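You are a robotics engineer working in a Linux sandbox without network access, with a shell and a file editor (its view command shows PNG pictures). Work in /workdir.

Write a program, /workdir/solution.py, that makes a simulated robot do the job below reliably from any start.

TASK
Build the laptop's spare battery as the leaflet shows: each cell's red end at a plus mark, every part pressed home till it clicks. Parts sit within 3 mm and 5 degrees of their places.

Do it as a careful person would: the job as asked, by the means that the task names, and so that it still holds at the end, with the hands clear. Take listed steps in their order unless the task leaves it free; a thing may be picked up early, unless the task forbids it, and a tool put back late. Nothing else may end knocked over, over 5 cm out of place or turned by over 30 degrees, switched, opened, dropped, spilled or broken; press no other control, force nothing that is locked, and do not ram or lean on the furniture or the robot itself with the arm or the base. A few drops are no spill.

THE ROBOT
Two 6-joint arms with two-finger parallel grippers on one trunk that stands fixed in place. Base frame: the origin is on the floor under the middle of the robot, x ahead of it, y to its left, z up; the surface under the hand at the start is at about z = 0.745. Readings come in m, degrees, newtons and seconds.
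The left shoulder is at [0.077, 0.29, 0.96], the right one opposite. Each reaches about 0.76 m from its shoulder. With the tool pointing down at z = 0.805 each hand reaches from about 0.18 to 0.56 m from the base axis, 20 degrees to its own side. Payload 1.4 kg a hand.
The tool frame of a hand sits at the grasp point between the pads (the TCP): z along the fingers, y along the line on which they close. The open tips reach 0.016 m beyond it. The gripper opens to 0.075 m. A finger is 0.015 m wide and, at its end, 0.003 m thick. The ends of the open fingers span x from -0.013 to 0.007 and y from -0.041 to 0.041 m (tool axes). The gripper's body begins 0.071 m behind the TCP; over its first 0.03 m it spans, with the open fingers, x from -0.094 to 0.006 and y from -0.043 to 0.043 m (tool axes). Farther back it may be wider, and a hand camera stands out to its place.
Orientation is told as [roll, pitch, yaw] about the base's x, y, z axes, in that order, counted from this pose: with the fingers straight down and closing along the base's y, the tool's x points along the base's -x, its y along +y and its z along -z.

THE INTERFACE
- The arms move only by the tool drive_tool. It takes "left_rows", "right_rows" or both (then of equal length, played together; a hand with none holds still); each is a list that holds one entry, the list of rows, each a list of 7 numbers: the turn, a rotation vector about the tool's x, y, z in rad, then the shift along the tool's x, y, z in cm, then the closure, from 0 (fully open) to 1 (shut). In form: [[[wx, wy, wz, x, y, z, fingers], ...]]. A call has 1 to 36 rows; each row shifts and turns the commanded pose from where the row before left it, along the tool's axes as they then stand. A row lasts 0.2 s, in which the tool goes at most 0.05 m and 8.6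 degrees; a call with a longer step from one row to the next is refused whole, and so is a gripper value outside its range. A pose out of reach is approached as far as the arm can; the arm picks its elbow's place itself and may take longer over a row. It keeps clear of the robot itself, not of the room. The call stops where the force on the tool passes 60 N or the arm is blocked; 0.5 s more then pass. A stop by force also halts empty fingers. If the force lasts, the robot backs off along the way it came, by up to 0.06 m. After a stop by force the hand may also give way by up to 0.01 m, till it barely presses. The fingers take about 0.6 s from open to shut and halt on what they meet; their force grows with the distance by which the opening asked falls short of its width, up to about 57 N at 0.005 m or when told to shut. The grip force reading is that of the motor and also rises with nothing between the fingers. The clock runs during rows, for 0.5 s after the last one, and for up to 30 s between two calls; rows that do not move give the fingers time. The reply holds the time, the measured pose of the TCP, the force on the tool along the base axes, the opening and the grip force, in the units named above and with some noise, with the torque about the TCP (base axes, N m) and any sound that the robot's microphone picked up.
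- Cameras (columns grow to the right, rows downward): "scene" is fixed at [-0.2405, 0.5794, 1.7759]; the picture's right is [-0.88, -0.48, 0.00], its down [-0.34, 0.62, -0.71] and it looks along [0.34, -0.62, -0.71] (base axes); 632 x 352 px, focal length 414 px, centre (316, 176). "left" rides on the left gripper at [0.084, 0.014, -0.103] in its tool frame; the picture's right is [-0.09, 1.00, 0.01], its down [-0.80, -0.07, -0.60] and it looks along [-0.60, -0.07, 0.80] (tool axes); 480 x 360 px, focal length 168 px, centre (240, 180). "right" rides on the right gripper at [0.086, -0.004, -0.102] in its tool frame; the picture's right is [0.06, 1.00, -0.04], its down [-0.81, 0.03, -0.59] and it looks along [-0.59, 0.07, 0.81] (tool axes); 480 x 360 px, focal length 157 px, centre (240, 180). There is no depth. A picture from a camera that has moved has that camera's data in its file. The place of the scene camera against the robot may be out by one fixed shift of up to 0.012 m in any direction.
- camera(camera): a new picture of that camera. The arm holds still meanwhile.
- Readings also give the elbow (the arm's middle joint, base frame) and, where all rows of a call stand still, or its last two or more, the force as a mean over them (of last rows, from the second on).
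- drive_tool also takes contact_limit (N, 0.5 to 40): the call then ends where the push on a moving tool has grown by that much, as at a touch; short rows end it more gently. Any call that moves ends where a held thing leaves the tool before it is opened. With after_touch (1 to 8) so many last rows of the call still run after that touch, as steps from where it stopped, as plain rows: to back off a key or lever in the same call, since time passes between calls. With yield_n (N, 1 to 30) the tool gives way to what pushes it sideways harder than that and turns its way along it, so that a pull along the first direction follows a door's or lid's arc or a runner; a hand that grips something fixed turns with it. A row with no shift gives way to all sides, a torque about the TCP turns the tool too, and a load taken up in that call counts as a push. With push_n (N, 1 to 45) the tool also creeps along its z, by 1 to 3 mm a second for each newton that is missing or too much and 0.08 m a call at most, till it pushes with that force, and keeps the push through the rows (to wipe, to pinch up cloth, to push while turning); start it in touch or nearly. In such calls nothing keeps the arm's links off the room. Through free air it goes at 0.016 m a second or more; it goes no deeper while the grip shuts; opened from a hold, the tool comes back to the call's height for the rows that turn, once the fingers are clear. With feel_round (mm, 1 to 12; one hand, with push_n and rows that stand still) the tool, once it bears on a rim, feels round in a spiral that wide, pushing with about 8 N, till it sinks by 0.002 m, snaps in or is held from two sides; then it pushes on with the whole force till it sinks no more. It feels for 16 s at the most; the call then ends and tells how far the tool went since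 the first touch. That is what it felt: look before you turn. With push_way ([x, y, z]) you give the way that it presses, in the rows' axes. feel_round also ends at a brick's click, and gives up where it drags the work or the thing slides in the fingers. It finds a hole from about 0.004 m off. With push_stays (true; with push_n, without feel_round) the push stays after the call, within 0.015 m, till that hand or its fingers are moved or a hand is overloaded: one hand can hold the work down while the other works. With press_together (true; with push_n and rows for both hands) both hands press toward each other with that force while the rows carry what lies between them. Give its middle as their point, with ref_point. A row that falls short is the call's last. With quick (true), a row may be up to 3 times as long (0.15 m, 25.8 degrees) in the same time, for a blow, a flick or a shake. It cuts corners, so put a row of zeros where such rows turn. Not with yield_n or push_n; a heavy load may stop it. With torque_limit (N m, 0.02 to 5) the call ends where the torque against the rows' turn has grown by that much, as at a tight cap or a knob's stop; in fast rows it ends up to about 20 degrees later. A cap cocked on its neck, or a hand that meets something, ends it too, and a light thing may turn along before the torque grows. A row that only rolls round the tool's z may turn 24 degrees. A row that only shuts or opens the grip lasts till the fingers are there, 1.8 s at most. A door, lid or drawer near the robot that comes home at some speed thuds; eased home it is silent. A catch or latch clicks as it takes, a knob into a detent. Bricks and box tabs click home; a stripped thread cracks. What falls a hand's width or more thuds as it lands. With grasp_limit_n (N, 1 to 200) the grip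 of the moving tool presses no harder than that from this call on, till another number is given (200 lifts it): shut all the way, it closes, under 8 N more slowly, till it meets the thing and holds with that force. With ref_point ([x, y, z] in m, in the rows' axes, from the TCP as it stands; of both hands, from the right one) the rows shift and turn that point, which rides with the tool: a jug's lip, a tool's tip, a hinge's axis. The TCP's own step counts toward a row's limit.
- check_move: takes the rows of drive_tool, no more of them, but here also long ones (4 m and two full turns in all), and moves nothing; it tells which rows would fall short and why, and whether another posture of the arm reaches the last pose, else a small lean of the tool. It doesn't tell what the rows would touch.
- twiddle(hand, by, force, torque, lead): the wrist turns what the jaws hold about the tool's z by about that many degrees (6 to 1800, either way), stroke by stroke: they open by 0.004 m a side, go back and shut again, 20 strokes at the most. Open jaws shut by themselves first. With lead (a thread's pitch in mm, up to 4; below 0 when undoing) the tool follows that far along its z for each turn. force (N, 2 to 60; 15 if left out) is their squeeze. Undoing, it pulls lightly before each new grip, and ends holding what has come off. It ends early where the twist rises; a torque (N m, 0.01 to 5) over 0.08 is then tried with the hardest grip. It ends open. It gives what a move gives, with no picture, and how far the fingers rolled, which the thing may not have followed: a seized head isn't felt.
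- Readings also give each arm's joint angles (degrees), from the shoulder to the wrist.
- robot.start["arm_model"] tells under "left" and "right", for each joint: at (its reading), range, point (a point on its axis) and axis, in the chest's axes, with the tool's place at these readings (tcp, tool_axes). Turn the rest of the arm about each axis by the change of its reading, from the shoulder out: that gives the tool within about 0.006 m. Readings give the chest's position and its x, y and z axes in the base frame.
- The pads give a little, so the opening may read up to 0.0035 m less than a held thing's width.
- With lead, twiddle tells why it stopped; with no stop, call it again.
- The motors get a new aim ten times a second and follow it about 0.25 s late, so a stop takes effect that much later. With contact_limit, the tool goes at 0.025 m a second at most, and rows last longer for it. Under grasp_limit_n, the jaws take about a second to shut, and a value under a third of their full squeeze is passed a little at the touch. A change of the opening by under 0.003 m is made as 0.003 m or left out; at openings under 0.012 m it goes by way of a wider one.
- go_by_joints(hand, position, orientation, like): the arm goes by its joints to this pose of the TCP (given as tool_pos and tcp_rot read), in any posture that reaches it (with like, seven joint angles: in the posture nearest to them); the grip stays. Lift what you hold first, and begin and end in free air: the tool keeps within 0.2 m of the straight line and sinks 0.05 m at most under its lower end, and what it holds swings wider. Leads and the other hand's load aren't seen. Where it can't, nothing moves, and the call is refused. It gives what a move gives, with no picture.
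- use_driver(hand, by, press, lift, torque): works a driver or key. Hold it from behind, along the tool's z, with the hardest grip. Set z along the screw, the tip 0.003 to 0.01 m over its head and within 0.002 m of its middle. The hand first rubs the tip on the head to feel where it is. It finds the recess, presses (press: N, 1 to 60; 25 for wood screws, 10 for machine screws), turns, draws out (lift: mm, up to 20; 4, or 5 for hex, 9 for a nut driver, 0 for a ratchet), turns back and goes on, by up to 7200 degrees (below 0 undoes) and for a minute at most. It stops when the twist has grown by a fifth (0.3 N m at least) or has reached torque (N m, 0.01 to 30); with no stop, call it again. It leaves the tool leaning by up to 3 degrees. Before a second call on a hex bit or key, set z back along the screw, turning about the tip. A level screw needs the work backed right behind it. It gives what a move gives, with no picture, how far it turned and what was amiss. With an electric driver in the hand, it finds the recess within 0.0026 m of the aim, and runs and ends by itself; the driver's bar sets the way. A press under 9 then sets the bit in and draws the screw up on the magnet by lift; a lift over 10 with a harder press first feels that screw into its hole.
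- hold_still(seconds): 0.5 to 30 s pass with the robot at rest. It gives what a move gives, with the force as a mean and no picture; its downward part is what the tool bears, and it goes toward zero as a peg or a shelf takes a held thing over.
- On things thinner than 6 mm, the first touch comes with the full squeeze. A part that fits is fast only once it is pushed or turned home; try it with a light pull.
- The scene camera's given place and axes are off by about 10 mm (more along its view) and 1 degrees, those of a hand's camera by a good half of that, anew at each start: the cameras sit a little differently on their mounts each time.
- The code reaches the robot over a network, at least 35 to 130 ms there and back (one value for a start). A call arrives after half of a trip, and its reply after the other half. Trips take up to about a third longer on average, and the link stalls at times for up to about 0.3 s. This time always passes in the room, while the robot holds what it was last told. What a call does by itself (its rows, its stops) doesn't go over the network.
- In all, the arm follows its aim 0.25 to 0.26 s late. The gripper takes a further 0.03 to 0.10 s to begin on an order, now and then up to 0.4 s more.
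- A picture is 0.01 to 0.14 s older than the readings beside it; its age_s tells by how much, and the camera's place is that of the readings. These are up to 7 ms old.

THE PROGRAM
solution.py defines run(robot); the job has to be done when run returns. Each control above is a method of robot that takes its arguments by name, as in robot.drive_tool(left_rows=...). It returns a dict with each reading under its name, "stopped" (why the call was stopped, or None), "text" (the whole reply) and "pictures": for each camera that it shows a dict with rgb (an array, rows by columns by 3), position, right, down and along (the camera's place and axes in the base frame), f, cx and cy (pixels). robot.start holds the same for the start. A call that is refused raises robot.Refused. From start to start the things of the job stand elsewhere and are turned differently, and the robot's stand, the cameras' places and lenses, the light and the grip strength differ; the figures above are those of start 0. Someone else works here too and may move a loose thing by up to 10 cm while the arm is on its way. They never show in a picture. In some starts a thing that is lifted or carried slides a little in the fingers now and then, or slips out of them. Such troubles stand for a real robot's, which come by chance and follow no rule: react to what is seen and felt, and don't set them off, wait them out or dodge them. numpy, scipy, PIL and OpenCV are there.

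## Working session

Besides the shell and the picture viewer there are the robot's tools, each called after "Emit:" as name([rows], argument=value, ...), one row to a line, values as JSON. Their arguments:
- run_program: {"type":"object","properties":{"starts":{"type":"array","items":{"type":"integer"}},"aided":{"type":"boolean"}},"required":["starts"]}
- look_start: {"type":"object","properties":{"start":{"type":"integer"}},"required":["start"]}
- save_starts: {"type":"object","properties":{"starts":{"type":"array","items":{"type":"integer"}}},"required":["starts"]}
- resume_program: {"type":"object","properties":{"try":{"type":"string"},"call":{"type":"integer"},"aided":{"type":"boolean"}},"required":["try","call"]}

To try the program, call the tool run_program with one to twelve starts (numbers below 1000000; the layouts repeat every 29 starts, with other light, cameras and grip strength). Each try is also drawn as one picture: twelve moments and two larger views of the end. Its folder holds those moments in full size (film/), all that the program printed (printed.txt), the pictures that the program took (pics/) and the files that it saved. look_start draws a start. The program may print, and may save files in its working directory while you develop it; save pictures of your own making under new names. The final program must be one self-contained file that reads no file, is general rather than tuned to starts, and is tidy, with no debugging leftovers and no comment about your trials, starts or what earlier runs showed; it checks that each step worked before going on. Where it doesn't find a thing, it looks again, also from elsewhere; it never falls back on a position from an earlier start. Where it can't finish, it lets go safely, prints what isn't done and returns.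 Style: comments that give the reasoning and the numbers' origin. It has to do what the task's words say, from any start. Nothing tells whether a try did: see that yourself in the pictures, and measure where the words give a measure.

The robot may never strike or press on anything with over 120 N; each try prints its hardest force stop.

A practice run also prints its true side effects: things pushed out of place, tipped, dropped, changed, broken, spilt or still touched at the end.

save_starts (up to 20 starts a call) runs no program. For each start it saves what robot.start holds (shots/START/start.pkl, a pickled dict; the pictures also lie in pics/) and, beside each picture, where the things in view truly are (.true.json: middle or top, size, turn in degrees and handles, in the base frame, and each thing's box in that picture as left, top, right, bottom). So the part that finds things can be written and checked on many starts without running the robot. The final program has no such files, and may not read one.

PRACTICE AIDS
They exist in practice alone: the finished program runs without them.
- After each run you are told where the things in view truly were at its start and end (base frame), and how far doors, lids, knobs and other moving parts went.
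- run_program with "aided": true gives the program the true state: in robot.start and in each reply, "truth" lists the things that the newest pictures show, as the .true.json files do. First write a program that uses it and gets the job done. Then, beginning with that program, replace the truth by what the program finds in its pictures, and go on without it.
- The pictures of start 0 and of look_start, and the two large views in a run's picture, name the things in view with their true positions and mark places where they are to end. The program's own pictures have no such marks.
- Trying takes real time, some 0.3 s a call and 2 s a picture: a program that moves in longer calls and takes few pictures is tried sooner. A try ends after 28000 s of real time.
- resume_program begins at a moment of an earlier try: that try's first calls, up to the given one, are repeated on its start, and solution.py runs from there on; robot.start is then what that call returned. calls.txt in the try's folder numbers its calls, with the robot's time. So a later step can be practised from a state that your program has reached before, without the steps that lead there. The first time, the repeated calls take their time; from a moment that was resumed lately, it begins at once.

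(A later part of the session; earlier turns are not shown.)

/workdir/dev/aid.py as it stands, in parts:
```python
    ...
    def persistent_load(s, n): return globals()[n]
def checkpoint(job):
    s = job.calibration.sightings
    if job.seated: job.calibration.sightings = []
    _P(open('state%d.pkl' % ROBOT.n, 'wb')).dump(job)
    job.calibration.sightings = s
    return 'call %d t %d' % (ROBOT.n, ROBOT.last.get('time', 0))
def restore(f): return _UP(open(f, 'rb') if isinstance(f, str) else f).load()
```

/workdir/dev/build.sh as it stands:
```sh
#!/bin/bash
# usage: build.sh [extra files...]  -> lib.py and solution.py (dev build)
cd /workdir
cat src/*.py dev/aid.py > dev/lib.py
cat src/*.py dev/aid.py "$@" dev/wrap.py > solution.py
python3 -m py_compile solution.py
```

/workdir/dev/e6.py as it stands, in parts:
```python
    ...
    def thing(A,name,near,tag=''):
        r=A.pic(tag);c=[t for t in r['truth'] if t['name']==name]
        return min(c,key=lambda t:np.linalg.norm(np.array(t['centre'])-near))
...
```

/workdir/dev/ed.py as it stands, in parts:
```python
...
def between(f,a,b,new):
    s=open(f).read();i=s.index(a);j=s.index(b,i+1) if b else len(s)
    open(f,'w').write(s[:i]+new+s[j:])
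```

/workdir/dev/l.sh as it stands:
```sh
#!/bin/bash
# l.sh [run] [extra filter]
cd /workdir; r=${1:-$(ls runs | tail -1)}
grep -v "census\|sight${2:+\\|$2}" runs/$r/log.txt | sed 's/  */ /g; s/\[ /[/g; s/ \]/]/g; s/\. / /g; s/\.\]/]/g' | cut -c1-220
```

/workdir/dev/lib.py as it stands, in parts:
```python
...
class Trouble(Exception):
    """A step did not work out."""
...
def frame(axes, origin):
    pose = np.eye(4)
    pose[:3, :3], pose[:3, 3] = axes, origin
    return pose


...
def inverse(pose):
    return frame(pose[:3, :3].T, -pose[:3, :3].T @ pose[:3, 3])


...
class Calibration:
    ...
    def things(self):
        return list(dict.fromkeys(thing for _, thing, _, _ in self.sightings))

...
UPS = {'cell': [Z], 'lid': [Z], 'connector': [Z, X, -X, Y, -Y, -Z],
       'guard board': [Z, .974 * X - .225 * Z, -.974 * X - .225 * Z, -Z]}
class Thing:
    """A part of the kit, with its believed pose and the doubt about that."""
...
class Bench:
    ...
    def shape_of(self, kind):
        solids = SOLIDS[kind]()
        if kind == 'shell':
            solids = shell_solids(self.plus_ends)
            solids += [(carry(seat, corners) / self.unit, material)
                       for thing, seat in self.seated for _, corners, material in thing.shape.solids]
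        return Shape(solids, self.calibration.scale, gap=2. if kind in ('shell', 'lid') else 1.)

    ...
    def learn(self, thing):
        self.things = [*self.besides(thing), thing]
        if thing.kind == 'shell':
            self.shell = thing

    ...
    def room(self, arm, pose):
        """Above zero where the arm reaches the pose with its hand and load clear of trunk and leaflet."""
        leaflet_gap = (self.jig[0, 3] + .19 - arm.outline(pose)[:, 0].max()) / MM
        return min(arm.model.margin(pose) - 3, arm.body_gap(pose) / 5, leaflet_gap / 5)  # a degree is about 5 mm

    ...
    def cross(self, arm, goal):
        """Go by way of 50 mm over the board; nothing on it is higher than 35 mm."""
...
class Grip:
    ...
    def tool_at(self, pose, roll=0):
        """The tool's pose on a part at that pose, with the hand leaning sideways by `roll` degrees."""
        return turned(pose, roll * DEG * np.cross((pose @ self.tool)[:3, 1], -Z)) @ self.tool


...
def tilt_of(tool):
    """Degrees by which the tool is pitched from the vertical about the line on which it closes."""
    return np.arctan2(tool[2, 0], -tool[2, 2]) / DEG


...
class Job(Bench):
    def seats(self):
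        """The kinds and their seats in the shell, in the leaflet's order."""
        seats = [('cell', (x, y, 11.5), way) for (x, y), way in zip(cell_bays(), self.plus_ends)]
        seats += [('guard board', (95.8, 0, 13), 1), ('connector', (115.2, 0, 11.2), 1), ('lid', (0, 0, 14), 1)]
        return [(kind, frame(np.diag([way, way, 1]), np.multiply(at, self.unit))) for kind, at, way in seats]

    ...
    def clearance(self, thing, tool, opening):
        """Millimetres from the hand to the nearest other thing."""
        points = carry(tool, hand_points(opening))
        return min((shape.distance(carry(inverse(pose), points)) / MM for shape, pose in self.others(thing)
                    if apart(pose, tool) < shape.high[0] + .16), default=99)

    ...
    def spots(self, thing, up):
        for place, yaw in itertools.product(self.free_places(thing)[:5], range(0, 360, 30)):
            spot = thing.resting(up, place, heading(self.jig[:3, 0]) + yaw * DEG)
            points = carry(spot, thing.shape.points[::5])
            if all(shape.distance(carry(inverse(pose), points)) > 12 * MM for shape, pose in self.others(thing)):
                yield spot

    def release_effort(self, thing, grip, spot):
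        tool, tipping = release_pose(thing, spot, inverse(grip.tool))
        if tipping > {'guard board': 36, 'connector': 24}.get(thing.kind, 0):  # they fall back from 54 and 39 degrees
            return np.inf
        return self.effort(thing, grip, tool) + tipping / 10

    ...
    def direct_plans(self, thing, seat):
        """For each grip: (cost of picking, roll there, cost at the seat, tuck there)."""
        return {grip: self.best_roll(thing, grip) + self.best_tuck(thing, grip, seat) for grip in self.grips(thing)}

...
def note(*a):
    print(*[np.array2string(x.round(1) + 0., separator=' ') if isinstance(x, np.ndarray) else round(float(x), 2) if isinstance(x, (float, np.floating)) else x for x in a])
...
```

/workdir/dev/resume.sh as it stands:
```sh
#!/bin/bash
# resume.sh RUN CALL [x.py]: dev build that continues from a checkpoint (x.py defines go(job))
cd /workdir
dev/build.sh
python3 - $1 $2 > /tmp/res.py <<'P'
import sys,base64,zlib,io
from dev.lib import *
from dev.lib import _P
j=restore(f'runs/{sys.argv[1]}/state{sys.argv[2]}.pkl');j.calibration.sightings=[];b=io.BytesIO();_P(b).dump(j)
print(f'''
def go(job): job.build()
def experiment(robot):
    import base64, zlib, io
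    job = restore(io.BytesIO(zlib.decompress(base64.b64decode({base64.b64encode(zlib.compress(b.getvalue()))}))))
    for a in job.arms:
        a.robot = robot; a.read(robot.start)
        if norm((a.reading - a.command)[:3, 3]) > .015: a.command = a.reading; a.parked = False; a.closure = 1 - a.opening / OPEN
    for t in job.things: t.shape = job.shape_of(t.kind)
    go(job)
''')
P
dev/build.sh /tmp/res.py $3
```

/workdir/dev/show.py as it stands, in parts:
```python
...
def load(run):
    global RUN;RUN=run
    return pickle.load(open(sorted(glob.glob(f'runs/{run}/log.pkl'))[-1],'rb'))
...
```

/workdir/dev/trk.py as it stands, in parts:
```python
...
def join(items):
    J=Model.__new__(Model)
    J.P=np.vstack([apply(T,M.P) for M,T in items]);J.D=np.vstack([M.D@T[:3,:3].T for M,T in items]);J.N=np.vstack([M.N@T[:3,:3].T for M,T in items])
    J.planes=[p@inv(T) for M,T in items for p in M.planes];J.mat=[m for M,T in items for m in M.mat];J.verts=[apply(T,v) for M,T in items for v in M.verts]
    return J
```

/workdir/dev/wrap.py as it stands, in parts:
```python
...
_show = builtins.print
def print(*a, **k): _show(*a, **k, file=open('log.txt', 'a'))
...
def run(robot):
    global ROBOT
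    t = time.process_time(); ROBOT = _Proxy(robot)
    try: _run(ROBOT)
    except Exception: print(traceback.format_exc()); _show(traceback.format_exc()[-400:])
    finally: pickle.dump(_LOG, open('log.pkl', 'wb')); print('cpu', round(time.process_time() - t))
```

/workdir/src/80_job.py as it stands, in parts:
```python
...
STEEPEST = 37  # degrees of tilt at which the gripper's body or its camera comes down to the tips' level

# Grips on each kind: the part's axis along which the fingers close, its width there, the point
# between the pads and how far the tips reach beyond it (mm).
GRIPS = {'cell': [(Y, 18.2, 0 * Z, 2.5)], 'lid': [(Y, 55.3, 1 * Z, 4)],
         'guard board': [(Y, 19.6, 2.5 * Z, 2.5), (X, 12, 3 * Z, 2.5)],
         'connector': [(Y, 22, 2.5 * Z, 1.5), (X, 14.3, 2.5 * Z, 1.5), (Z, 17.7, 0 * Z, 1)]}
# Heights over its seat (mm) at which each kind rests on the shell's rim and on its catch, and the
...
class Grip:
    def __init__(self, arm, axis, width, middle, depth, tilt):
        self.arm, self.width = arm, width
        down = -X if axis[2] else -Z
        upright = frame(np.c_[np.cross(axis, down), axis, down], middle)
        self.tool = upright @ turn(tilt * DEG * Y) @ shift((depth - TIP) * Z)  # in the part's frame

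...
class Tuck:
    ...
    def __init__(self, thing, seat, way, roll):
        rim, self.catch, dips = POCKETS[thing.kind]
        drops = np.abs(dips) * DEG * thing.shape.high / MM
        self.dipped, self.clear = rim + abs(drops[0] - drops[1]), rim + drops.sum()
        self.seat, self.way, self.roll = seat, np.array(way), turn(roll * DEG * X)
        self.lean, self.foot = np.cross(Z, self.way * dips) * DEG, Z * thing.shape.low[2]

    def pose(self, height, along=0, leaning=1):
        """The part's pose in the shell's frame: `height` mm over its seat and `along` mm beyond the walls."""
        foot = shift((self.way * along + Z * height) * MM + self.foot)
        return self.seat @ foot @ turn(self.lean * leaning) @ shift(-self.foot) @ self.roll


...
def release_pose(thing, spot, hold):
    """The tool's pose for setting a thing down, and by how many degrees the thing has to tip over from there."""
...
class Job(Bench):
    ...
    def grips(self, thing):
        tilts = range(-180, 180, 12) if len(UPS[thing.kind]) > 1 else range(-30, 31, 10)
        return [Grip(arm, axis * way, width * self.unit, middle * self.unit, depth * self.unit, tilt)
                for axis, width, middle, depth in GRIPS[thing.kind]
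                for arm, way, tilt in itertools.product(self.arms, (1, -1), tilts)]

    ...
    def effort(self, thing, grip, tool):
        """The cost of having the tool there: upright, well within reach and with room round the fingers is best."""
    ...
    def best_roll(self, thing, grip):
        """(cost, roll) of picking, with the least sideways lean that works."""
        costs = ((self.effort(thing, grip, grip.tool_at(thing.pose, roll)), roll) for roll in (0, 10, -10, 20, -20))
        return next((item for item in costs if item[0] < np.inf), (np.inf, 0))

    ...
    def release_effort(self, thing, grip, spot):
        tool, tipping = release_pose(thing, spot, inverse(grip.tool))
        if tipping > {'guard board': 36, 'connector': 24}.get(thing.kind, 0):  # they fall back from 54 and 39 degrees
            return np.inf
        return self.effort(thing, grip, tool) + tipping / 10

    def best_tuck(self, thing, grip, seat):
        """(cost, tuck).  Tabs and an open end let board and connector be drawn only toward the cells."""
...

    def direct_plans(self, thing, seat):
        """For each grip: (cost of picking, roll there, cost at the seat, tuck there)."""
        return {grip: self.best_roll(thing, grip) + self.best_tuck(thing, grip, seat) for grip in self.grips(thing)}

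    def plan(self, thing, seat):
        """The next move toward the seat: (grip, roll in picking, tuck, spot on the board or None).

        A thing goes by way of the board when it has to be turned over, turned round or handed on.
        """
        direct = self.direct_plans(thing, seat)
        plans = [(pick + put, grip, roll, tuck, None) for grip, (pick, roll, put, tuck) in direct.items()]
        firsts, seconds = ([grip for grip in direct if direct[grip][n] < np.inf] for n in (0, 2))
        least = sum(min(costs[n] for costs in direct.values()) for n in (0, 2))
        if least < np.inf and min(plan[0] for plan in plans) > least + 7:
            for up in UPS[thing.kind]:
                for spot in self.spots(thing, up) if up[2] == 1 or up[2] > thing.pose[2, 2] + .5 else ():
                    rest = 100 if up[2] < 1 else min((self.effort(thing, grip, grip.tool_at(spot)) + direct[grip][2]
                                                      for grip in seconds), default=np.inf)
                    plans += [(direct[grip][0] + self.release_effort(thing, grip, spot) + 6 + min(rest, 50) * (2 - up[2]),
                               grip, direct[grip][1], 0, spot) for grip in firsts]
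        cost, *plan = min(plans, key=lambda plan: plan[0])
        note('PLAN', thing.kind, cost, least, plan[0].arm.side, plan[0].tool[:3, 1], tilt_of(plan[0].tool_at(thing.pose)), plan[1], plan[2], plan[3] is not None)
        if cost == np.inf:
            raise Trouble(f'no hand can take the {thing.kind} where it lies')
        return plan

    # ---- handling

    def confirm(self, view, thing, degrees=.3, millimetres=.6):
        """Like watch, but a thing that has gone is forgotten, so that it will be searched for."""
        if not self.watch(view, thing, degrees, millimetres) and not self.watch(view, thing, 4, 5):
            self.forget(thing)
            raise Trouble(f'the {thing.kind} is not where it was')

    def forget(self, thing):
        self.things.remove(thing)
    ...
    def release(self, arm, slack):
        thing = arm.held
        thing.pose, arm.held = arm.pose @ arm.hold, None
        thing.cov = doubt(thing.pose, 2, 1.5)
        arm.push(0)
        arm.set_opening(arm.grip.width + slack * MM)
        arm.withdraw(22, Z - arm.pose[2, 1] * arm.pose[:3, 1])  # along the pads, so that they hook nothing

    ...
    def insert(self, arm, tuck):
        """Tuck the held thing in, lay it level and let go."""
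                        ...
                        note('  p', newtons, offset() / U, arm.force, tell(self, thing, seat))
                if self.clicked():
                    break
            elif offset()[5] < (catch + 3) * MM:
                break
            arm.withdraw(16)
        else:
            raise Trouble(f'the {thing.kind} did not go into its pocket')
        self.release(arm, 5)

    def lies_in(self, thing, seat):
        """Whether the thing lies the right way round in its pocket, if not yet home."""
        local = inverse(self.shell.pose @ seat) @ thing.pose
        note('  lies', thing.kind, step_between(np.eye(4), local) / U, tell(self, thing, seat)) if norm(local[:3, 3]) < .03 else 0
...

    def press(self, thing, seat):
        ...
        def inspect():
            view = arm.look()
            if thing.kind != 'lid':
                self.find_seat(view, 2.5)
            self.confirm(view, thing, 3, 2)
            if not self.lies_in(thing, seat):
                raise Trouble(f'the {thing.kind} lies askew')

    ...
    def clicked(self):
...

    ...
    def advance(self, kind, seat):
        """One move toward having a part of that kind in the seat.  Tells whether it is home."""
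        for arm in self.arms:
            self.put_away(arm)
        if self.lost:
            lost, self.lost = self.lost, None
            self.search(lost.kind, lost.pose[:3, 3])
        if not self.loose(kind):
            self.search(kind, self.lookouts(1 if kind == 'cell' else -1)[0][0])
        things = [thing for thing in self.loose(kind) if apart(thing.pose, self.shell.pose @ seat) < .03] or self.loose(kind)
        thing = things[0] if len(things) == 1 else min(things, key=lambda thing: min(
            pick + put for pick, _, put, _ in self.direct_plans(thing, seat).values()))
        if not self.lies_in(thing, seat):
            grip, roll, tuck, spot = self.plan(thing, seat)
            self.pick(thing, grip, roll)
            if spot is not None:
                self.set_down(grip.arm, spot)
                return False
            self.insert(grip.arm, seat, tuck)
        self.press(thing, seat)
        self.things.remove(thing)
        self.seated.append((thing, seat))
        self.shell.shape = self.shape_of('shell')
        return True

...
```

Emit:
resume_program(try="023_start1", call=483, aided=true)

```text
start 1: the program ran to its end; ended at 714 s after 26 calls; force stops 0; side effects: bp guard is still touched; picture: runs/026_start1/film.png
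truly, at the start (base frame, m): battery cell middle [0.375, 0.365, 0.758], turned 42.0 degrees; battery cell middle [0.419, 0.338, 0.758], turned 85.0 degrees; battery cell middle [0.535, 0.363, 0.758], turned 91.0 degrees; battery cell middle [0.381, 0.187, 0.758], turned -43.0 degrees; battery cell middle [0.452, 0.171, 0.758], turned -53.0 degrees; battery cell middle [0.498, 0.258, 0.758], turned -5.0 degrees; guard board middle [0.306, -0.281, 0.757], turned 109.0 degrees; battery connector middle [0.414, -0.219, 0.756], turned -144.0 degrees; battery lid middle [0.499, -0.262, 0.758], turned 78.0 degrees; water bottle middle [0.039, 0.697, 0.951], turned 43.0 degrees; lid middle [0.039, 0.697, 1.054], turned 43.0 degrees; teal battery work board middle [0.446, 0.007, 0.746], turned -94.0 degrees; battery shell middle [0.485, 0.005, 0.758], turned -94.0 degrees
truly, at the end (base frame, m): battery cell middle [0.481, 0.087, 0.761], turned -93.0 degrees; battery cell middle [0.5, 0.022, 0.761], turned -94.0 degrees; battery cell middle [0.504, 0.086, 0.761], turned -94.0 degrees; battery cell middle [0.496, -0.043, 0.761], turned -94.0 degrees; battery cell middle [0.473, -0.041, 0.761], turned -94.0 degrees; battery cell middle [0.477, 0.023, 0.761], turned -94.0 degrees; guard board middle [0.303, -0.282, 0.801], turned 109.0 degrees; battery connector middle [0.414, -0.219, 0.756], turned -141.0 degrees; battery lid middle [0.499, -0.262, 0.758], turned 78.0 degrees; teal battery work board middle [0.446, 0.007, 0.746], turned -94.0 degrees; battery shell middle [0.487, 0.005, 0.758], turned -94.0 degrees; lid middle [0.039, 0.697, 1.054], turned 43.0 degrees; water bottle middle [0.039, 0.697, 0.951], turned 43.0 degrees

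  File "solution.py", line 1498, in build
    self.install(kind, seat)
    ~~~~~~~~~~~~^^^^^^^^^^^^
  File "solution.py", line 1487, in install
    if self.advance(kind, seat):
       ~~~~~~~~~~~~^^^^^^^^^^^^
  File "solution.py", line 1474, in advance
    self.insert(grip.arm, seat, tuck)
    ~~~~~~~~~~~^^^^^^^^^^^^^^^^^^^^^^
TypeError: Job.insert() takes 3 positional arguments but 4 were given
```

```bash
cd /workdir && dev/l.sh "" " held\|  z " | head -90
```

```text
===== guard board call 0 t 671
 identify 5 guard board [16.3 8.7 8.7 8.2] [0 0 1] [295.3 -285 758]
 identify 10 guard board [33.5 16.7 15.9 15.9] [0 0 1] [295.9 -284.4 757.8]
PLAN guard board 5.13 4.28 right [0 -1 0] -13.25 0 <<run_path>.Tuck object at 0x7f863ed82840> False
 watch 15 guard board 0.89 0.67 [-0.2 0.3 0 -0.8 0.6 0.6]
 watch 18 guard board 0.85 0.63 [-0.2 0.3 0.2 0.5 0.1 0.1]
 grip 17.6 18.25 [0.2 0.1 -0.4 0.8 -0.3 1.7]
Traceback (most recent call last):
 File "solution.py", line 1580, in run
 try: _run(ROBOT)
 ~~~~^^^^^^^
 File "solution.py", line 1548, in experiment
 go(job)
 ~~^^^^^
 File "solution.py", line 1540, in go
 def go(job): job.build()
 ~~~~~~~~~^^
 File "solution.py", line 1498, in build
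 self.install(kind, seat)
 ~~~~~~~~~~~~^^^^^^^^^^^^
 File "solution.py", line 1487, in install
 if self.advance(kind, seat):
 ~~~~~~~~~~~~^^^^^^^^^^^^
 File "solution.py", line 1474, in advance
 self.insert(grip.arm, seat, tuck)
 ~~~~~~~~~~~^^^^^^^^^^^^^^^^^^^^^^
TypeError: Job.insert() takes 3 positional arguments but 4 were given

cpu 7
```

```bash
cd /workdir && python3 - <<'E'
from dev.ed import *
f='src/80_job.py'
sub(f,'self.insert(grip.arm, seat, tuck)','self.insert(grip.arm, tuck)','plan[1], plan[2], plan[3] is not None','plan[1], plan[3] is not None')
sub('dev/wrap.py',"print(traceback.format_exc()); _show(traceback.format_exc()[-400:])","print('\\n'.join(l for l in traceback.format_exc().split('\\n') if '^^' not in l)[-600:]); _show(traceback.format_exc()[-120:])")
E
dev/resume.sh 023_start1 55
```

```text
(no output)
```

Emit:
resume_program(try="023_start1", call=483, aided=true)

```text
start 1: the program ran to its end; ended at 763 s after 63 calls; force stops 0; side effects: none; picture: runs/027_start1/film.png
truly, at the start (base frame, m): battery cell middle [0.375, 0.365, 0.758], turned 42.0 degrees; battery cell middle [0.419, 0.338, 0.758], turned 85.0 degrees; battery cell middle [0.535, 0.363, 0.758], turned 91.0 degrees; battery cell middle [0.381, 0.187, 0.758], turned -43.0 degrees; battery cell middle [0.452, 0.171, 0.758], turned -53.0 degrees; battery cell middle [0.498, 0.258, 0.758], turned -5.0 degrees; guard board middle [0.306, -0.281, 0.757], turned 109.0 degrees; battery connector middle [0.414, -0.219, 0.756], turned -144.0 degrees; battery lid middle [0.499, -0.262, 0.758], turned 78.0 degrees; water bottle middle [0.039, 0.697, 0.951], turned 43.0 degrees; lid middle [0.039, 0.697, 1.054], turned 43.0 degrees; teal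 battery work board middle [0.446, 0.007, 0.746], turned -94.0 degrees; battery shell middle [0.485, 0.005, 0.758], turned -94.0 degrees
truly, at the end (base frame, m): battery cell middle [0.48, 0.088, 0.761], turned -94.0 degrees; battery cell middle [0.498, 0.022, 0.761], turned -95.0 degrees; battery cell middle [0.503, 0.086, 0.761], turned -95.0 degrees; battery cell middle [0.493, -0.043, 0.761], turned -95.0 degrees; battery cell middle [0.47, -0.041, 0.761], turned -95.0 degrees; battery cell middle [0.475, 0.024, 0.761], turned -95.0 degrees; guard board middle [0.478, -0.084, 0.762], turned -95.0 degrees; battery connector middle [0.414, -0.219, 0.756], turned -141.0 degrees; battery lid middle [0.499, -0.262, 0.758], turned 78.0 degrees; battery shell middle [0.485, 0.005, 0.758], turned -95.0 degrees; teal battery work board middle [0.446, 0.007, 0.746], turned -94.0 degrees; battery leaflet middle [0.783, -0.101, 0.872], turned -111.0 degrees; lid middle [0.039, 0.697, 1.054], turned 43.0 degrees; water bottle middle [0.039, 0.697, 0.951], turned 43.0 degrees
(f'no hand can take the {thing.kind} where it lies')
<run_path>.Trouble: no hand can take the guard board where it lies
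```

```bash
cd /workdir && dev/l.sh "" " held\|  z \| watch" | head -90
```

```text
===== guard board call 0 t 671
 identify 5 guard board [16.2 8.2 8.2 8.1] [0 0 1] [295.4 -284.8 757.6]
 identify 10 guard board [33 16.6 15.4 15.4] [0 0 1] [295.9 -284.2 757.5]
PLAN guard board 5.15 4.28 right [0 -1 0] -13.44 0 False
 grip 18.0 18.25 [-0.2 0.1 -0.2 0.8 0.3 1.1]
 over [-1 -1 0] [4.9 -12.1 0.2 1 0.8 9.9] TRUE [0.9 2.3 10] yaw 0 tilt 16 sh 758 0
 dip 5.42 [5 -12.1 0 0.7 1.5 7.1] [-1.4 -0.8 0.2] TRUE [0.9 2.3 7] yaw -1 tilt 16 sh 758 0
 drawn [5.2 -12.1 0 -2.5 -2 4.1] [0.6 -1.2 -0.1] TRUE [-1 0.2 4] yaw -1 tilt 16 sh 758 0
 low [5.3 -12.3 0 -2.9 -2.3 3.1] [1.4 0.1 3.5] TRUE [-1 0.2 4] yaw -1 tilt 16 sh 758 0
 level [0 -0.5 -0.5 -2.8 -2.7 0.4] [-1.6 -1.3 4.6] TRUE [-1 0.2 2] yaw -1 tilt 3 sh 758 0
 p 15 [-0.4 -0.6 -0.4 -2.5 -3.7 -2.1] [0.9 -0.1 15] TRUE [-1 0.2 1] yaw -1 tilt 3 sh 758 0
 p 25 [-1 -1 -0.7 -1.1 -6.4 -5.7] [-0.5 -0.4 23.4] TRUE [-0 0.2 1] yaw -1 tilt 3 sh 758 0
 [55] ['heard: snap']
 p 35 [-2.1 -1.5 -0.7 0.2 -9.2 -13.4] [-0.4 0.3 31.3] TRUE [-0 0.2 1] yaw -1 tilt 2 sh 757 0
 lies guard board [-2.6 -1.2 0.5 3.5 -0.9 -12.5] TRUE [0.1 0.8 0] yaw 0 tilt 0 sh 758 0
TROUBLE the guard board lies askew
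 lies guard board [-2.6 -1.2 0.5 3.5 -0.9 -12.5] TRUE [0.1 0.8 0] yaw 0 tilt 0 sh 758 0
PLAN guard board inf inf left [0 1 0] 178.49 0 False
TROUBLE no hand can take the guard board where it lies
lution.py", line 1580, in run
 try: _run(ROBOT)
 File "solution.py", line 1548, in experiment
 go(job)
 File "solution.py", line 1540, in go
 def go(job): job.build()
 File "solution.py", line 1498, in build
 self.install(kind, seat)
 File "solution.py", line 1487, in install
 if self.advance(kind, seat):
 File "solution.py", line 1469, in advance
 grip, roll, tuck, spot = self.plan(thing, seat)
 File "solution.py", line 1259, in plan
 raise Trouble(f'no hand can take the {thing.kind} where it lies')
<run_path>.Trouble: no hand can take the guard board where it lies

cpu 9
```

```bash
cd /workdir && python3 - <<'E'
from dev.ed import *
f='src/80_job.py'
sub(f,"""        self.release(arm, 5)
""","""        self.release(arm, 5)
        thing.pose = self.shell.pose @ tuck.pose(0 if self.clicked() else catch, 0, 0)
""")
E
dev/resume.sh 023_start1 55
```

```text
(no output)
```

Emit:
resume_program(try="023_start1", call=483, aided=true)

```text
start 1: the program ran to its end; ended at 783 s after 71 calls; force stops 0; side effects: none; picture: runs/028_start1/film.png
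truly, at the start (base frame, m): battery cell middle [0.375, 0.365, 0.758], turned 42.0 degrees; battery cell middle [0.419, 0.338, 0.758], turned 85.0 degrees; battery cell middle [0.535, 0.363, 0.758], turned 91.0 degrees; battery cell middle [0.381, 0.187, 0.758], turned -43.0 degrees; battery cell middle [0.452, 0.171, 0.758], turned -53.0 degrees; battery cell middle [0.498, 0.258, 0.758], turned -5.0 degrees; guard board middle [0.306, -0.281, 0.757], turned 109.0 degrees; battery connector middle [0.414, -0.219, 0.756], turned -144.0 degrees; battery lid middle [0.499, -0.262, 0.758], turned 78.0 degrees; water bottle middle [0.039, 0.697, 0.951], turned 43.0 degrees; lid middle [0.039, 0.697, 1.054], turned 43.0 degrees; teal battery work board middle [0.446, 0.007, 0.746], turned -94.0 degrees; battery shell middle [0.485, 0.005, 0.758], turned -94.0 degrees
truly, at the end (base frame, m): battery cell middle [0.48, 0.088, 0.761], turned -94.0 degrees; battery cell middle [0.498, 0.022, 0.761], turned -95.0 degrees; battery cell middle [0.503, 0.086, 0.761], turned -95.0 degrees; battery cell middle [0.493, -0.043, 0.761], turned -95.0 degrees; battery cell middle [0.47, -0.041, 0.761], turned -95.0 degrees; battery cell middle [0.475, 0.024, 0.761], turned -95.0 degrees; guard board middle [0.478, -0.084, 0.762], turned -94.0 degrees; battery connector middle [0.414, -0.219, 0.756], turned -141.0 degrees; battery lid middle [0.499, -0.262, 0.758], turned 78.0 degrees; teal battery work board middle [0.446, 0.007, 0.746], turned -94.0 degrees; battery shell middle [0.485, 0.005, 0.758], turned -94.0 degrees; lid middle [0.039, 0.697, 1.054], turned 43.0 degrees; water bottle middle [0.039, 0.697, 0.951], turned 43.0 degrees; battery leaflet middle [0.783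, -0.101, 0.872], turned -111.0 degrees
le(f'no hand can take the {thing.kind} where it lies')
<run_path>.Trouble: no hand can take the connector where it lies
```

```bash
cd /workdir && dev/l.sh "" " held\|  z \| watch" | head -90
```

```text
===== guard board call 0 t 671
 identify 5 guard board [16.3 8.6 8.6 7.7] [0 0 1] [295.5 -285 757.5]
 identify 10 guard board [32.7 16.2 16.2 15.9] [0 0 1] [296.1 -284.4 757.5]
PLAN guard board 5.15 4.3 right [0 -1 0] -13.31 0 False
 grip 17.6 18.25 [0 -0.2 0 -0.5 -0.2 0.4]
 over [-1 -1 0] [5 -12 0 0.7 1.4 9.7] TRUE [0.9 2.3 9] yaw 0 tilt 15 sh 758 0
 dip 5.42 [5 -11.9 0 0.6 1.4 5.7] [-4.8 -3.2 -0.2] TRUE [0.9 2.3 6] yaw 0 tilt 15 sh 758 0
 drawn [5.2 -12.2 -0.2 -2.7 -1.8 5.9] [0.4 -1.2 0.2] TRUE [-1 0.2 6] yaw -1 tilt 16 sh 758 0
 low [5.3 -12.3 -0.1 -2.7 -1.9 4.5] [0.9 0.5 3.4] TRUE [-1 0.2 5] yaw -1 tilt 16 sh 758 0
 level [0 0.1 -0.2 -2.2 -2.7 1] [0.3 -0.6 3.2] TRUE [-0 0.2 2] yaw 0 tilt 2 sh 758 0
 p 15 [-0.1 0 -0.1 -1.3 -3.8 -1.7] [1.3 0.4 15.5] TRUE [-0 0.2 1] yaw 0 tilt 2 sh 758 0
 p 25 [-0.4 0 0 0 -6 -4.7] [0.3 0.1 23.1] TRUE [0.1 -0.8 1] yaw 0 tilt 2 sh 758 0
 [55] ['heard: snap']
 p 35 [-1.2 -0.4 0.1 2.2 -9.6 -13.1] [0.4 0.4 31] TRUE [-0 0.2 1] yaw 1 tilt 1 sh 757 0
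 lies guard board [-1.3 -0.2 0.5 1.1 -0.2 2.4] TRUE [0.1 -0.8 0] yaw 0 tilt 0 sh 758 0
===== connector call 63 t 0
 identify 68 connector [14 12.9 11.4 8.3] [1 0 0] [405.1 -224.9 754.2]
 identify 71 connector [31.1 26.4 24.2 18.1] [1 0 0] [404.7 -224 754.8]
PLAN connector inf 4.06 left [0 1 0] 88.89 0 False
TROUBLE no hand can take the connector where it lies
PLAN connector inf 4.06 left [0 1 0] 88.89 0 False
TROUBLE no hand can take the connector where it lies
solution.py", line 1581, in run
 try: _run(ROBOT)
 File "solution.py", line 1549, in experiment
 go(job)
 File "solution.py", line 1541, in go
 def go(job): job.build()
 File "solution.py", line 1499, in build
 self.install(kind, seat)
 File "solution.py", line 1488, in install
 if self.advance(kind, seat):
 File "solution.py", line 1470, in advance
 grip, roll, tuck, spot = self.plan(thing, seat)
 File "solution.py", line 1259, in plan
 raise Trouble(f'no hand can take the {thing.kind} where it lies')
<run_path>.Trouble: no hand can take the connector where it lies

cpu 19
```

```bash
cd /workdir && python3 - <<'E'
from dev.ed import *
f='src/80_job.py'
sub(f,"tilts = range(-180, 180, 12) if len(UPS[thing.kind]) > 1 else range(-30, 31, 10)","tilts = np.arange(-15, 16) * 11.4 if len(UPS[thing.kind]) > 1 else range(-30, 31, 10)")
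E
dev/resume.sh 028_start1 63
```

```text
(no output)
```

Emit:
resume_program(try="028_start1", call=546, aided=true)

```text
start 1: the program ran to its end; ended at 782 s after 8 calls; force stops 0; side effects: none; picture: runs/029_start1/film.png
truly, at the start (base frame, m): battery cell middle [0.375, 0.365, 0.758], turned 42.0 degrees; battery cell middle [0.419, 0.338, 0.758], turned 85.0 degrees; battery cell middle [0.535, 0.363, 0.758], turned 91.0 degrees; battery cell middle [0.381, 0.187, 0.758], turned -43.0 degrees; battery cell middle [0.452, 0.171, 0.758], turned -53.0 degrees; battery cell middle [0.498, 0.258, 0.758], turned -5.0 degrees; guard board middle [0.306, -0.281, 0.757], turned 109.0 degrees; battery connector middle [0.414, -0.219, 0.756], turned -144.0 degrees; battery lid middle [0.499, -0.262, 0.758], turned 78.0 degrees; water bottle middle [0.039, 0.697, 0.951], turned 43.0 degrees; lid middle [0.039, 0.697, 1.054], turned 43.0 degrees; teal battery work board middle [0.446, 0.007, 0.746], turned -94.0 degrees; battery shell middle [0.485, 0.005, 0.758], turned -94.0 degrees
truly, at the end (base frame, m): battery cell middle [0.48, 0.088, 0.761], turned -94.0 degrees; battery cell middle [0.498, 0.022, 0.761], turned -95.0 degrees; battery cell middle [0.503, 0.086, 0.761], turned -95.0 degrees; battery cell middle [0.493, -0.043, 0.761], turned -95.0 degrees; battery cell middle [0.47, -0.041, 0.761], turned -95.0 degrees; battery cell middle [0.475, 0.024, 0.761], turned -95.0 degrees; guard board middle [0.478, -0.084, 0.762], turned -94.0 degrees; battery connector middle [0.414, -0.219, 0.756], turned -141.0 degrees; battery lid middle [0.499, -0.262, 0.758], turned 78.0 degrees; teal battery work board middle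 [0.446, 0.007, 0.746], turned -94.0 degrees; battery shell middle [0.485, 0.005, 0.758], turned -94.0 degrees; lid middle [0.039, 0.697, 1.054], turned 43.0 degrees; water bottle middle [0.039, 0.697, 0.951], turned 43.0 degrees; battery leaflet middle [0.783, -0.101, 0.872], turned -111.0 degrees
le(f'no hand can take the {thing.kind} where it lies')
<run_path>.Trouble: no hand can take the connector where it lies
```

```bash
cd /workdir && dev/l.sh "" " held\|  z \| watch" | head -90
```

```text
===== connector call 0 t 763
 identify 5 connector [15.6 12.4 12.3 9.5] [1 0 0] [404.6 -225.2 754.3]
 identify 8 connector [32.4 25.8 25.4 18.8] [1 0 0] [404.9 -224.2 755.1]
PLAN connector inf 3.86 left [0 1 0] 98.98 0 False
TROUBLE no hand can take the connector where it lies
PLAN connector inf 3.86 left [0 1 0] 98.98 0 False
TROUBLE no hand can take the connector where it lies
solution.py", line 1581, in run
 try: _run(ROBOT)
 File "solution.py", line 1549, in experiment
 go(job)
 File "solution.py", line 1541, in go
 def go(job): job.build()
 File "solution.py", line 1499, in build
 self.install(kind, seat)
 File "solution.py", line 1488, in install
 if self.advance(kind, seat):
 File "solution.py", line 1470, in advance
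 grip, roll, tuck, spot = self.plan(thing, seat)
 File "solution.py", line 1259, in plan
 raise Trouble(f'no hand can take the {thing.kind} where it lies')
<run_path>.Trouble: no hand can take the connector where it lies

cpu 9
```

```bash
cd /workdir && python3 - <<'E'
from dev.ed import *
sub('dev/aid.py',"def checkpoint(job):\n","JOB = None\ndef checkpoint(job):\n    global JOB; JOB = job\n")
sub('dev/wrap.py',"print('cpu', round(time.process_time() - t))","print('cpu', round(time.process_time() - t), JOB and checkpoint(JOB))")
E
cat > dev/t1.py <<'E'
from dev.show import *
j=restore('runs/029_start1/state0.pkl')
t=Thing('connector',j.shape_of('connector'),np.eye(4));seat=j.seats()[7][1]
L=load('029_start1');F=[e[1] for e in L if e[0]=='fit' and e[1]['n']==8 and e[1]['pose'][2,0]>.9];t.pose=F[0]['pose'];j.learn(t);print(t.pose)
d=j.direct_plans(t,seat)
for g,c in d.items():
    tool=g.tool_at(t.pose)
    if abs(tilt_of(tool))<40 and abs(g.tool[1,1])>.9 and g.arm.side=='right': print(g.tool[1,1],round(tilt_of(tool)),c[:3],j.room(g.arm,tool),j.clearance(t,tool,g.width+.004),min(j.release_effort(t,g,s) for s in j.spots(t,Z)))
E
python3 -m dev.t1
```

```text
[[-0.01  0.59  0.81  0.4 ]
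 [ 0.01 -0.81  0.59 -0.22]
 [ 1.    0.02 -0.    0.76]
 [ 0.    0.    0.    1.  ]]
1.0 -33 (inf, 0, np.float64(inf)) -46.944298964969796 13.4366954301852 8.23351620280766
1.0 -22 (inf, 0, np.float64(inf)) -43.39730848426537 34.62011309229347 inf
1.0 -10 (inf, 0, np.float64(inf)) -39.9587230260143 39.06305613028217 inf
1.0 1 (inf, 0, np.float64(inf)) -36.77294743972109 42.80443919380615 inf
1.0 13 (inf, 0, np.float64(inf)) -34.05343948122323 46.46762174150411 inf
1.0 24 (inf, 0, np.float64(inf)) -32.111113165737734 50.159474638194716 inf
1.0 35 (inf, 0, np.float64(inf)) -31.392508344954496 50.93478969461386 inf
-1.0 -35 (np.float64(6.460303396166427), 0, np.float64(inf)) 14.06305091891914 52.011396278873704 inf
-1.0 -24 (np.float64(3.3660749200645426), 0, np.float64(inf)) 16.075314889438637 47.257737874902574 inf
-1.0 -13 (np.float64(1.456839097456702), 0, np.float64(inf)) 19.21808721416381 41.26232825532651 inf
-1.0 -1 (np.float64(0.7785486218369053), 0, np.float64(inf)) 23.307360282851857 35.84473236785503 inf
-1.0 10 (np.float64(1.3357128672583167), 0, np.float64(inf)) 26.952046241701787 31.218715818956092 inf
-1.0 22 (np.float64(3.2614899888129103), 0, np.float64(inf)) 16.183573343191846 23.837040673554835 inf
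-1.0 33 (inf, 0, np.float64(inf)) -4.537329100329647 12.503060518986512 8.192909007634817
```

```bash
cd /workdir && python3 - <<'E'
from dev.ed import *
f='src/80_job.py'
between(f,'    def plan(','    # ---- handling','''    def plan(self, thing, seat):
        """The first move of the cheapest way to the seat: (grip, roll in picking, tuck, spot on the board or None).

        A thing goes by way of the board when it has to be turned over, turned round or handed on.
        """
        grips = self.grips(thing)
        picks, rolls = zip(*[self.best_roll(thing, grip) for grip in grips])
        puts, tucks = zip(*[self.best_tuck(thing, grip, seat) for grip in grips])
        onward = np.array(puts)  # the cost of all that follows each grip
        if min(picks + onward) > min(picks) + min(puts) + REGRIP:
            ups = [up for n, up in enumerate(UPS[thing.kind]) if n < 2 or up @ thing.pose[2, :3] > .9]
            spots = [spot for up in ups for spot in self.spots(thing, up)]
            downs = np.array([[self.release_effort(thing, grip, spot) for spot in spots] for grip in grips])
            again = np.array([[self.effort(thing, grip, spot @ grip.tool) for spot in spots] for grip in grips])
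            for _ in range(3):
                by_spot = downs + REGRIP + (again + onward[:, None]).min(0)
                onward = np.minimum(puts, by_spot.min(1, initial=np.inf))
        best = np.argmin(picks + onward)
        note('PLAN', thing.kind, picks[best], onward[best], grips[best].arm.side, grips[best].tool[:3, 1], tilt_of(grips[best].tool_at(thing.pose)), rolls[best], onward[best] < puts[best])
        if picks[best] + onward[best] == np.inf:
            raise Trouble(f'no hand can take the {thing.kind} where it lies')
        spot = spots[by_spot[best].argmin()] if onward[best] < puts[best] else None
        return grips[best], rolls[best], tucks[best], spot

    def handiest(self, things, seat):
        """Of several like things, the one that goes into the seat most easily."""
        grips = self.grips(things[0])
        puts = [self.best_tuck(things[0], grip, seat)[0] for grip in grips]
        return min(things, key=lambda thing: min(self.best_roll(thing, grip)[0] + min(put, 50) for grip, put in zip(grips, puts)))

''')
between(f,'    def direct_plans','    def plan(','')
between(f,"        thing = things[0] if len(things) == 1","        if not self.lies_in(thing, seat):\n            grip, roll","        thing = self.handiest(things, seat)\n")
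sub(f,", (Z, 17.7, 0 * Z, 1)]","]",
"""        down = -X if axis[2] else -Z
        upright = frame(np.c_[np.cross(axis, down), axis, down], middle)
""","""        upright = frame(np.c_[np.cross(Z, axis), axis, -Z], middle)
""",
"\n# Grips on each kind","REGRIP = 7  # the cost of a stop on the board: as much as a tilt of 40 degrees\n\n# Grips on each kind",
"""        tool, tipping = release_pose(thing, spot, inverse(grip.tool))
        if tipping > {'guard board': 36, 'connector': 24}.get(thing.kind, 0):  # they fall back from 54 and 39 degrees
            return np.inf
""","""        most = {'guard board': 36, 'connector': 24}.get(thing.kind, 0)  # they fall back from 54 and 39 degrees
        if abs(tilt_of(spot @ grip.tool)) > STEEPEST - 2 + most:
            return np.inf
        tool, tipping = release_pose(thing, spot, inverse(grip.tool))
""")
E
dev/build.sh
cat > dev/t1.py <<'E'
from dev.show import *
import time
j=restore('runs/029_start1/state0.pkl')
t=Thing('connector',j.shape_of('connector'),np.eye(4));seat=j.seats()[7][1]
L=load('029_start1');F=[e[1] for e in L if e[0]=='fit' and e[1]['n']==8 and e[1]['pose'][2,0]>.9];t.pose=F[0]['pose'];j.learn(t)
t0=time.time();print(j.plan(t,seat)[3],time.time()-t0)
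E
python3 -m dev.t1 && dev/resume.sh 028_start1 63
```

```text
PLAN connector 0.78 32.16 right [ 0. -1.  0.] -1.18 0 True
[[ 0.    0.9  -0.43  0.38]
 [ 0.    0.43  0.9  -0.16]
 [ 1.    0.    0.    0.75]
 [ 0.    0.    0.    1.  ]] 8.168982744216919
```

Emit:
resume_program(try="028_start1", call=546, aided=true)

```text
start 1: the program ran to its end; ended at 1182 s after 302 calls; force stops 0; side effects: none; picture: runs/030_start1/film.png
truly, at the start (base frame, m): battery cell middle [0.375, 0.365, 0.758], turned 42.0 degrees; battery cell middle [0.419, 0.338, 0.758], turned 85.0 degrees; battery cell middle [0.535, 0.363, 0.758], turned 91.0 degrees; battery cell middle [0.381, 0.187, 0.758], turned -43.0 degrees; battery cell middle [0.452, 0.171, 0.758], turned -53.0 degrees; battery cell middle [0.498, 0.258, 0.758], turned -5.0 degrees; guard board middle [0.306, -0.281, 0.757], turned 109.0 degrees; battery connector middle [0.414, -0.219, 0.756], turned -144.0 degrees; battery lid middle [0.499, -0.262, 0.758], turned 78.0 degrees; water bottle middle [0.039, 0.697, 0.951], turned 43.0 degrees; lid middle [0.039, 0.697, 1.054], turned 43.0 degrees; teal battery work board middle [0.446, 0.007, 0.746], turned -94.0 degrees; battery shell middle [0.485, 0.005, 0.758], turned -94.0 degrees
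truly, at the end (base frame, m): battery lid middle [0.485, 0.005, 0.764], turned -94.0 degrees; lid middle [0.039, 0.697, 1.054], turned 43.0 degrees; water bottle middle [0.039, 0.697, 0.951], turned 43.0 degrees
```

```bash
cd /workdir && dev/l.sh "" " held\|  z \| watch" | head -90
```

```text
===== connector call 0 t 763
 identify 5 connector [15.5 12.8 12.2 8.8] [1 0 0] [405 -225.7 754.1]
 identify 8 connector [32.6 26.2 25.2 18] [1 0 0] [405 -224.3 755.1]
PLAN connector 0.76 32.16 right [0 -1 0] -0.51 0 True
 grip 19.8 20.49 [0 0.1 0 -1.3 -1 0.3]
PLAN connector 5.43 19.01 right [0 -1 0] 33.0 0 True
 grip 19.8 20.49 [-0.1 0.3 -0.1 0 0.5 0.1]
 identify 60 connector [14.1 9 8.8 8.6] [0 0 1] [378.8 -161.5 758]
 identify 63 connector [31.5 19.4 18 17.6] [0 0 1] [379.6 -160.5 757.9]
PLAN connector 0.65 3.26 right [0 -1 0] 0.95 0 False
 grip 19.4 20.49 [-0.1 0.1 0.1 0.3 0.2 -0.2]
 over [-1 -1 0] [9 -0.2 0.1 1.7 0.2 15.2] TRUE [2 -0.4 15.7] yaw 0 tilt 9 sh 758 0
 dip 10.11 [9 -0.2 0 2 0 9.3] [-0.1 0.3 -0.2] TRUE [2.1 -1.4 9.7] yaw 0 tilt 9 sh 758 0
 drawn [9.4 0 -0.1 -1.7 -2.2 9.1] [1.8 0.5 2] TRUE [-0.8 -3.6 9.7] yaw 0 tilt 10 sh 758 0
 low [9.3 0 0 -2 -3.1 8.4] [0.2 -0.1 3.2] TRUE [-0.8 -3.6 9.7] yaw 0 tilt 10 sh 758 0
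 level [0.3 -0.1 0 -6.4 -2.3 7] [1.4 0.5 4.5] TRUE [-3.9 -1.8 8.7] yaw -1 tilt 1 sh 758 0
 p 15 [0.1 0 0.1 -6.5 -3.2 4.8] [1.3 1.1 14.7] TRUE [-3.9 -1.8 8.7] yaw -1 tilt 2 sh 758 0
 p 25 [-0.4 0 0.1 -6.3 -4.9 1.9] [0.5 -0.5 23] TRUE [-3.9 -1.8 8.7] yaw -1 tilt 2 sh 758 0
 p 35 [-1.3 -0.5 0.2 -4.4 -7.9 -5.3] [0.3 0.3 31.5] TRUE [-3.9 -1.8 9.7] yaw -1 tilt 1 sh 757 0
 over [-1 -1 0] [9 0.1 -0.2 1.9 1.5 13.6] TRUE [2 -0.4 13.7] yaw 0 tilt 9 sh 758 0
 dip 10.11 [8.8 -0.1 0.2 3.9 -0.9 9.3] [-0.4 -1.1 -0.3] TRUE [3.2 -2.3 9.7] yaw 0 tilt 9 sh 758 0
 drawn [9.1 0 0 -3.3 -4.1 10.1] [0.7 -0.2 0.2] TRUE [-2.7 -4.7 10.7] yaw 0 tilt 9 sh 758 0
 low [9.2 -0.1 -0.1 -3.1 -3.7 9.4] [0.9 1 6] TRUE [-2.7 -4.7 9.7] yaw 0 tilt 10 sh 758 0
 level [-0.5 -0.2 0.1 -3.1 -3.3 7.4] [-0.8 -1 2.5] TRUE [-2.8 -3.7 8.7] yaw 0 tilt 1 sh 758 0
 p 15 [-0.6 -0.1 0.2 -3.5 -3.6 5] [0.2 0 12.7] TRUE [-2.8 -3.7 8.7] yaw 0 tilt 1 sh 758 0
 p 25 [-1 -0.1 0.3 -3.1 -5.9 1.9] [1.4 1.6 22.4] TRUE [-2.8 -3.7 8.7] yaw 0 tilt 1 sh 758 0
 p 35 [-1.8 -0.5 0.4 -2.1 -8.7 -5.1] [1.1 0.4 29.9] TRUE [-2.8 -3.7 8.7] yaw 0 tilt 1 sh 758 0
 over [-1 -1 0] [9.1 -0.1 0.1 1.4 0.7 14.7] TRUE [1 -0.4 15.7] yaw 0 tilt 9 sh 758 0
 dip 10.11 [9 0.3 0 1 0.2 10.8] [-0.4 0 0.2] TRUE [1 -0.4 11.7] yaw 0 tilt 9 sh 758 0
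 drawn [8.7 -0.3 0 -1.6 -4.1 9.6] [-0.8 -0.4 0.2] TRUE [-1.7 -4.6 9.7] yaw 0 tilt 9 sh 758 0
 low [8.8 -0.2 -0.1 -1.9 -3.9 8.7] [-0.6 -0.3 6.1] TRUE [-1.7 -4.6 9.7] yaw 0 tilt 9 sh 758 0
 level [-0.3 -0.3 -0.2 -3.1 -3.5 7.5] [1 0.4 4.2] TRUE [-1.8 -3.6 8.7] yaw -1 tilt 1 sh 758 0
 p 15 [-0.5 -0.3 -0.3 -3.1 -4.4 4.7] [-1.1 -0.5 11.4] TRUE [-1.8 -3.6 8.7] yaw -1 tilt 1 sh 758 0
 p 25 [-0.8 -0.4 -0.2 -2.7 -5.3 2.4] [1.4 1 21.9] TRUE [-1.8 -3.6 8.7] yaw -1 tilt 1 sh 758 0
 p 35 [-1.6 -0.9 -0.2 -1.3 -9.1 -5] [2.9 1.1 31.7] TRUE [-1.8 -3.6 9.7] yaw -1 tilt 1 sh 757 0
 over [-1 -1 0] [8.9 -0.2 0.1 2.3 0.1 12.6] TRUE [2 -0.4 13.7] yaw 0 tilt 9 sh 758 0
 dip 10.11 [9.1 -0.1 -0.1 2.7 1.7 10.6] [-3.7 -1.7 0.5] TRUE [2 0.6 11.7] yaw 0 tilt 9 sh 758 0
 drawn [9 -0.1 0.2 -2.3 -3.4 9.6] [0.9 0 0] TRUE [-1.8 -3.6 9.7] yaw 0 tilt 9 sh 758 0
 low [9.3 -0.1 0.1 -2.5 -3.7 9] [-0.3 0.4 3.1] TRUE [-1.8 -3.6 9.7] yaw 0 tilt 10 sh 758 0
 level [-0.2 0.2 -0.1 -4.8 -4.3 7.2] [1.7 0.2 5.3] TRUE [-1.8 -3.6 8.7] yaw -1 tilt 1 sh 758 0
 p 15 [-0.4 0.2 -0.1 -4.7 -4.9 4.8] [0.8 0.3 12.6] TRUE [-1.8 -3.6 8.7] yaw -1 tilt 1 sh 758 0
 p 25 [-0.7 0.1 -0.1 -4.3 -5.8 2] [1 -0.2 22.2] TRUE [-1.8 -3.6 8.7] yaw -1 tilt 1 sh 758 0
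 p 35 [-1.8 -0.4 0.1 -2.5 -9.3 -5.3] [-0.2 -1.2 31] TRUE [-2.8 -3.7 9.7] yaw 0 tilt 1 sh 757 0
 over [-1 -1 0] [9.1 -0.3 0.1 1.6 0.4 15.3] TRUE [2 -0.4 15.7] yaw 0 tilt 9 sh 758 0
 dip 10.11 [8.8 -0.1 -0.1 2.2 -0.1 8.8] [-3.7 -2.1 -0.4] TRUE [2.1 -1.4 9.7] yaw 0 tilt 9 sh 758 0
 drawn [9.4 -0.4 0 -1.8 -1.7 8.6] [1.9 0 0.9] TRUE [0.2 -2.5 8.7] yaw 0 tilt 9 sh 758 0
 low [9.7 -0.2 0 -1.7 -2.5 6.1] [-2.5 -1.9 2.3] TRUE [0.2 -2.5 7.7] yaw 0 tilt 10 sh 758 0
 level [-0.3 0 -0.2 -3.6 -1.7 6.8] [-1.1 0 2.7] TRUE [-0.9 -1.6 8.7] yaw -1 tilt 1 sh 758 0
 p 15 [-0.5 0 -0.2 -3.6 -2.4 3.9] [1.6 -0.2 13.6] TRUE [0.1 -1.5 7.7] yaw -1 tilt 1 sh 758 0
 p 25 [-1 -0.3 -0.3 -3.1 -3.6 -1.9] [1.8 -0.2 21.1] TRUE [0.1 -1.5 4.7] yaw -1 tilt 1 sh 758 0
 [241] ['heard: snap']
 p 35 [-1.8 -0.7 -0.2 -1.1 -7.1 -13.3] [2.1 0.4 31.1] TRUE [0.1 -1.5 0.7] yaw -1 tilt 1 sh 757 0
 lies connector [-0.3 -0.6 -0.8 0 -0.2 0.3] TRUE [0.1 -1.5 0.7] yaw -1 tilt 0 sh 758 0
===== lid call 250 t 0
PLAN lid 3.24 3.96 right [0 -1 0] -20.05 0 False
 grip 51.5 51.49 [0.1 0.1 0.1 0.8 0 2.2]
 over [1 1 0] [3.5 -0.9 0.1 -1.7 -3 13.5] TRUE [-0.8 -3.1 14.1] yaw -1 tilt 3 sh 758 0
 dip 5.96 [3.6 -0.9 0.3 -1.9 -3.3 6.9] [-1.1 -0.7 0] TRUE [-0.8 -3.1 8.1] yaw 0 tilt 3 sh 758 0
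 drawn [3.5 -0.7 0.1 0.6 0.7 5.5] [-4.3 -1.9 -0.7] TRUE [0 0 7.1] yaw 0 tilt 3 sh 758 0
 low [3.8 -0.4 0 1 1.3 0.5] [0.3 1.1 7] TRUE [0 0 1.1] yaw 0 tilt 3 sh 759 3
 level [-0.1 -0.1 0.2 0.2 1.3 0] [0.3 -0.7 2.6] TRUE [-0.1 1 2.1] yaw 0 tilt 1 sh 758 0
 [293] ['heard: snap']
 p 15 [-0.5 -0.4 0.1 1.2 -1.1 -4.2] [-0.4 0.3 14.1] TRUE [0 0 1.1] yaw 0 tilt 1 sh 758 1
 lies lid [0.1 -0.2 0.2 1.4 0.7 -0.1] TRUE [0 0 1.1] yaw 0 tilt 0 sh 758 0
cpu 43 call 302 t 1181
```

```bash
cd /workdir && python3 - <<'E'
from dev.ed import *
f='src/80_job.py'
sub(f,"""        self.dipped, self.clear = rim + abs(drops[0] - drops[1]), rim + drops.sum()
""","""        self.clear = rim + drops.sum()  # the low corner is level with the rim
        self.dipped = self.clear - 2 * drops[drops > 0].min()  # a high edge lies on the rim
""")
E
dev/resume.sh 028_start1 63
```

```text
(no output)
```

Emit:
resume_program(try="028_start1", call=546, aided=true)

```text
start 1: the program ran to its end; ended at 1044 s after 195 calls; force stops 0; side effects: none; picture: runs/031_start1/film.png
truly, at the start (base frame, m): battery cell middle [0.375, 0.365, 0.758], turned 42.0 degrees; battery cell middle [0.419, 0.338, 0.758], turned 85.0 degrees; battery cell middle [0.535, 0.363, 0.758], turned 91.0 degrees; battery cell middle [0.381, 0.187, 0.758], turned -43.0 degrees; battery cell middle [0.452, 0.171, 0.758], turned -53.0 degrees; battery cell middle [0.498, 0.258, 0.758], turned -5.0 degrees; guard board middle [0.306, -0.281, 0.757], turned 109.0 degrees; battery connector middle [0.414, -0.219, 0.756], turned -144.0 degrees; battery lid middle [0.499, -0.262, 0.758], turned 78.0 degrees; water bottle middle [0.039, 0.697, 0.951], turned 43.0 degrees; lid middle [0.039, 0.697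, 1.054], turned 43.0 degrees; teal battery work board middle [0.446, 0.007, 0.746], turned -94.0 degrees; battery shell middle [0.485, 0.005, 0.758], turned -94.0 degrees
truly, at the end (base frame, m): battery cell middle [0.379, -0.037, 0.761], turned -91.0 degrees; battery cell middle [0.401, -0.102, 0.761], turned -92.0 degrees; battery cell middle [0.402, -0.037, 0.761], turned -92.0 degrees; battery cell middle [0.399, -0.166, 0.761], turned -92.0 degrees; battery cell middle [0.375, -0.166, 0.761], turned -92.0 degrees; battery cell middle [0.377, -0.101, 0.761], turned -92.0 degrees; guard board middle [0.386, -0.208, 0.762], turned -92.0 degrees; battery connector middle [0.385, -0.226, 0.762], turned -91.0 degrees; battery lid middle [0.499, -0.262, 0.758], turned 78.0 degrees; battery shell middle [0.388, -0.119, 0.758], turned -92.0 degrees; teal battery work board middle [0.446, 0.007, 0.746], turned -94.0 degrees; lid middle [0.039, 0.697, 1.054], turned 43.0 degrees; water bottle middle [0.039, 0.697, 0.951], turned 43.0 degrees; battery leaflet middle [0.783, -0.101, 0.872], turned -111.0 degrees
", line 1418, in inspect
    raise Trouble(f'the {thing.kind} lies askew')
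<run_path>.Trouble: the connector lies askew
```

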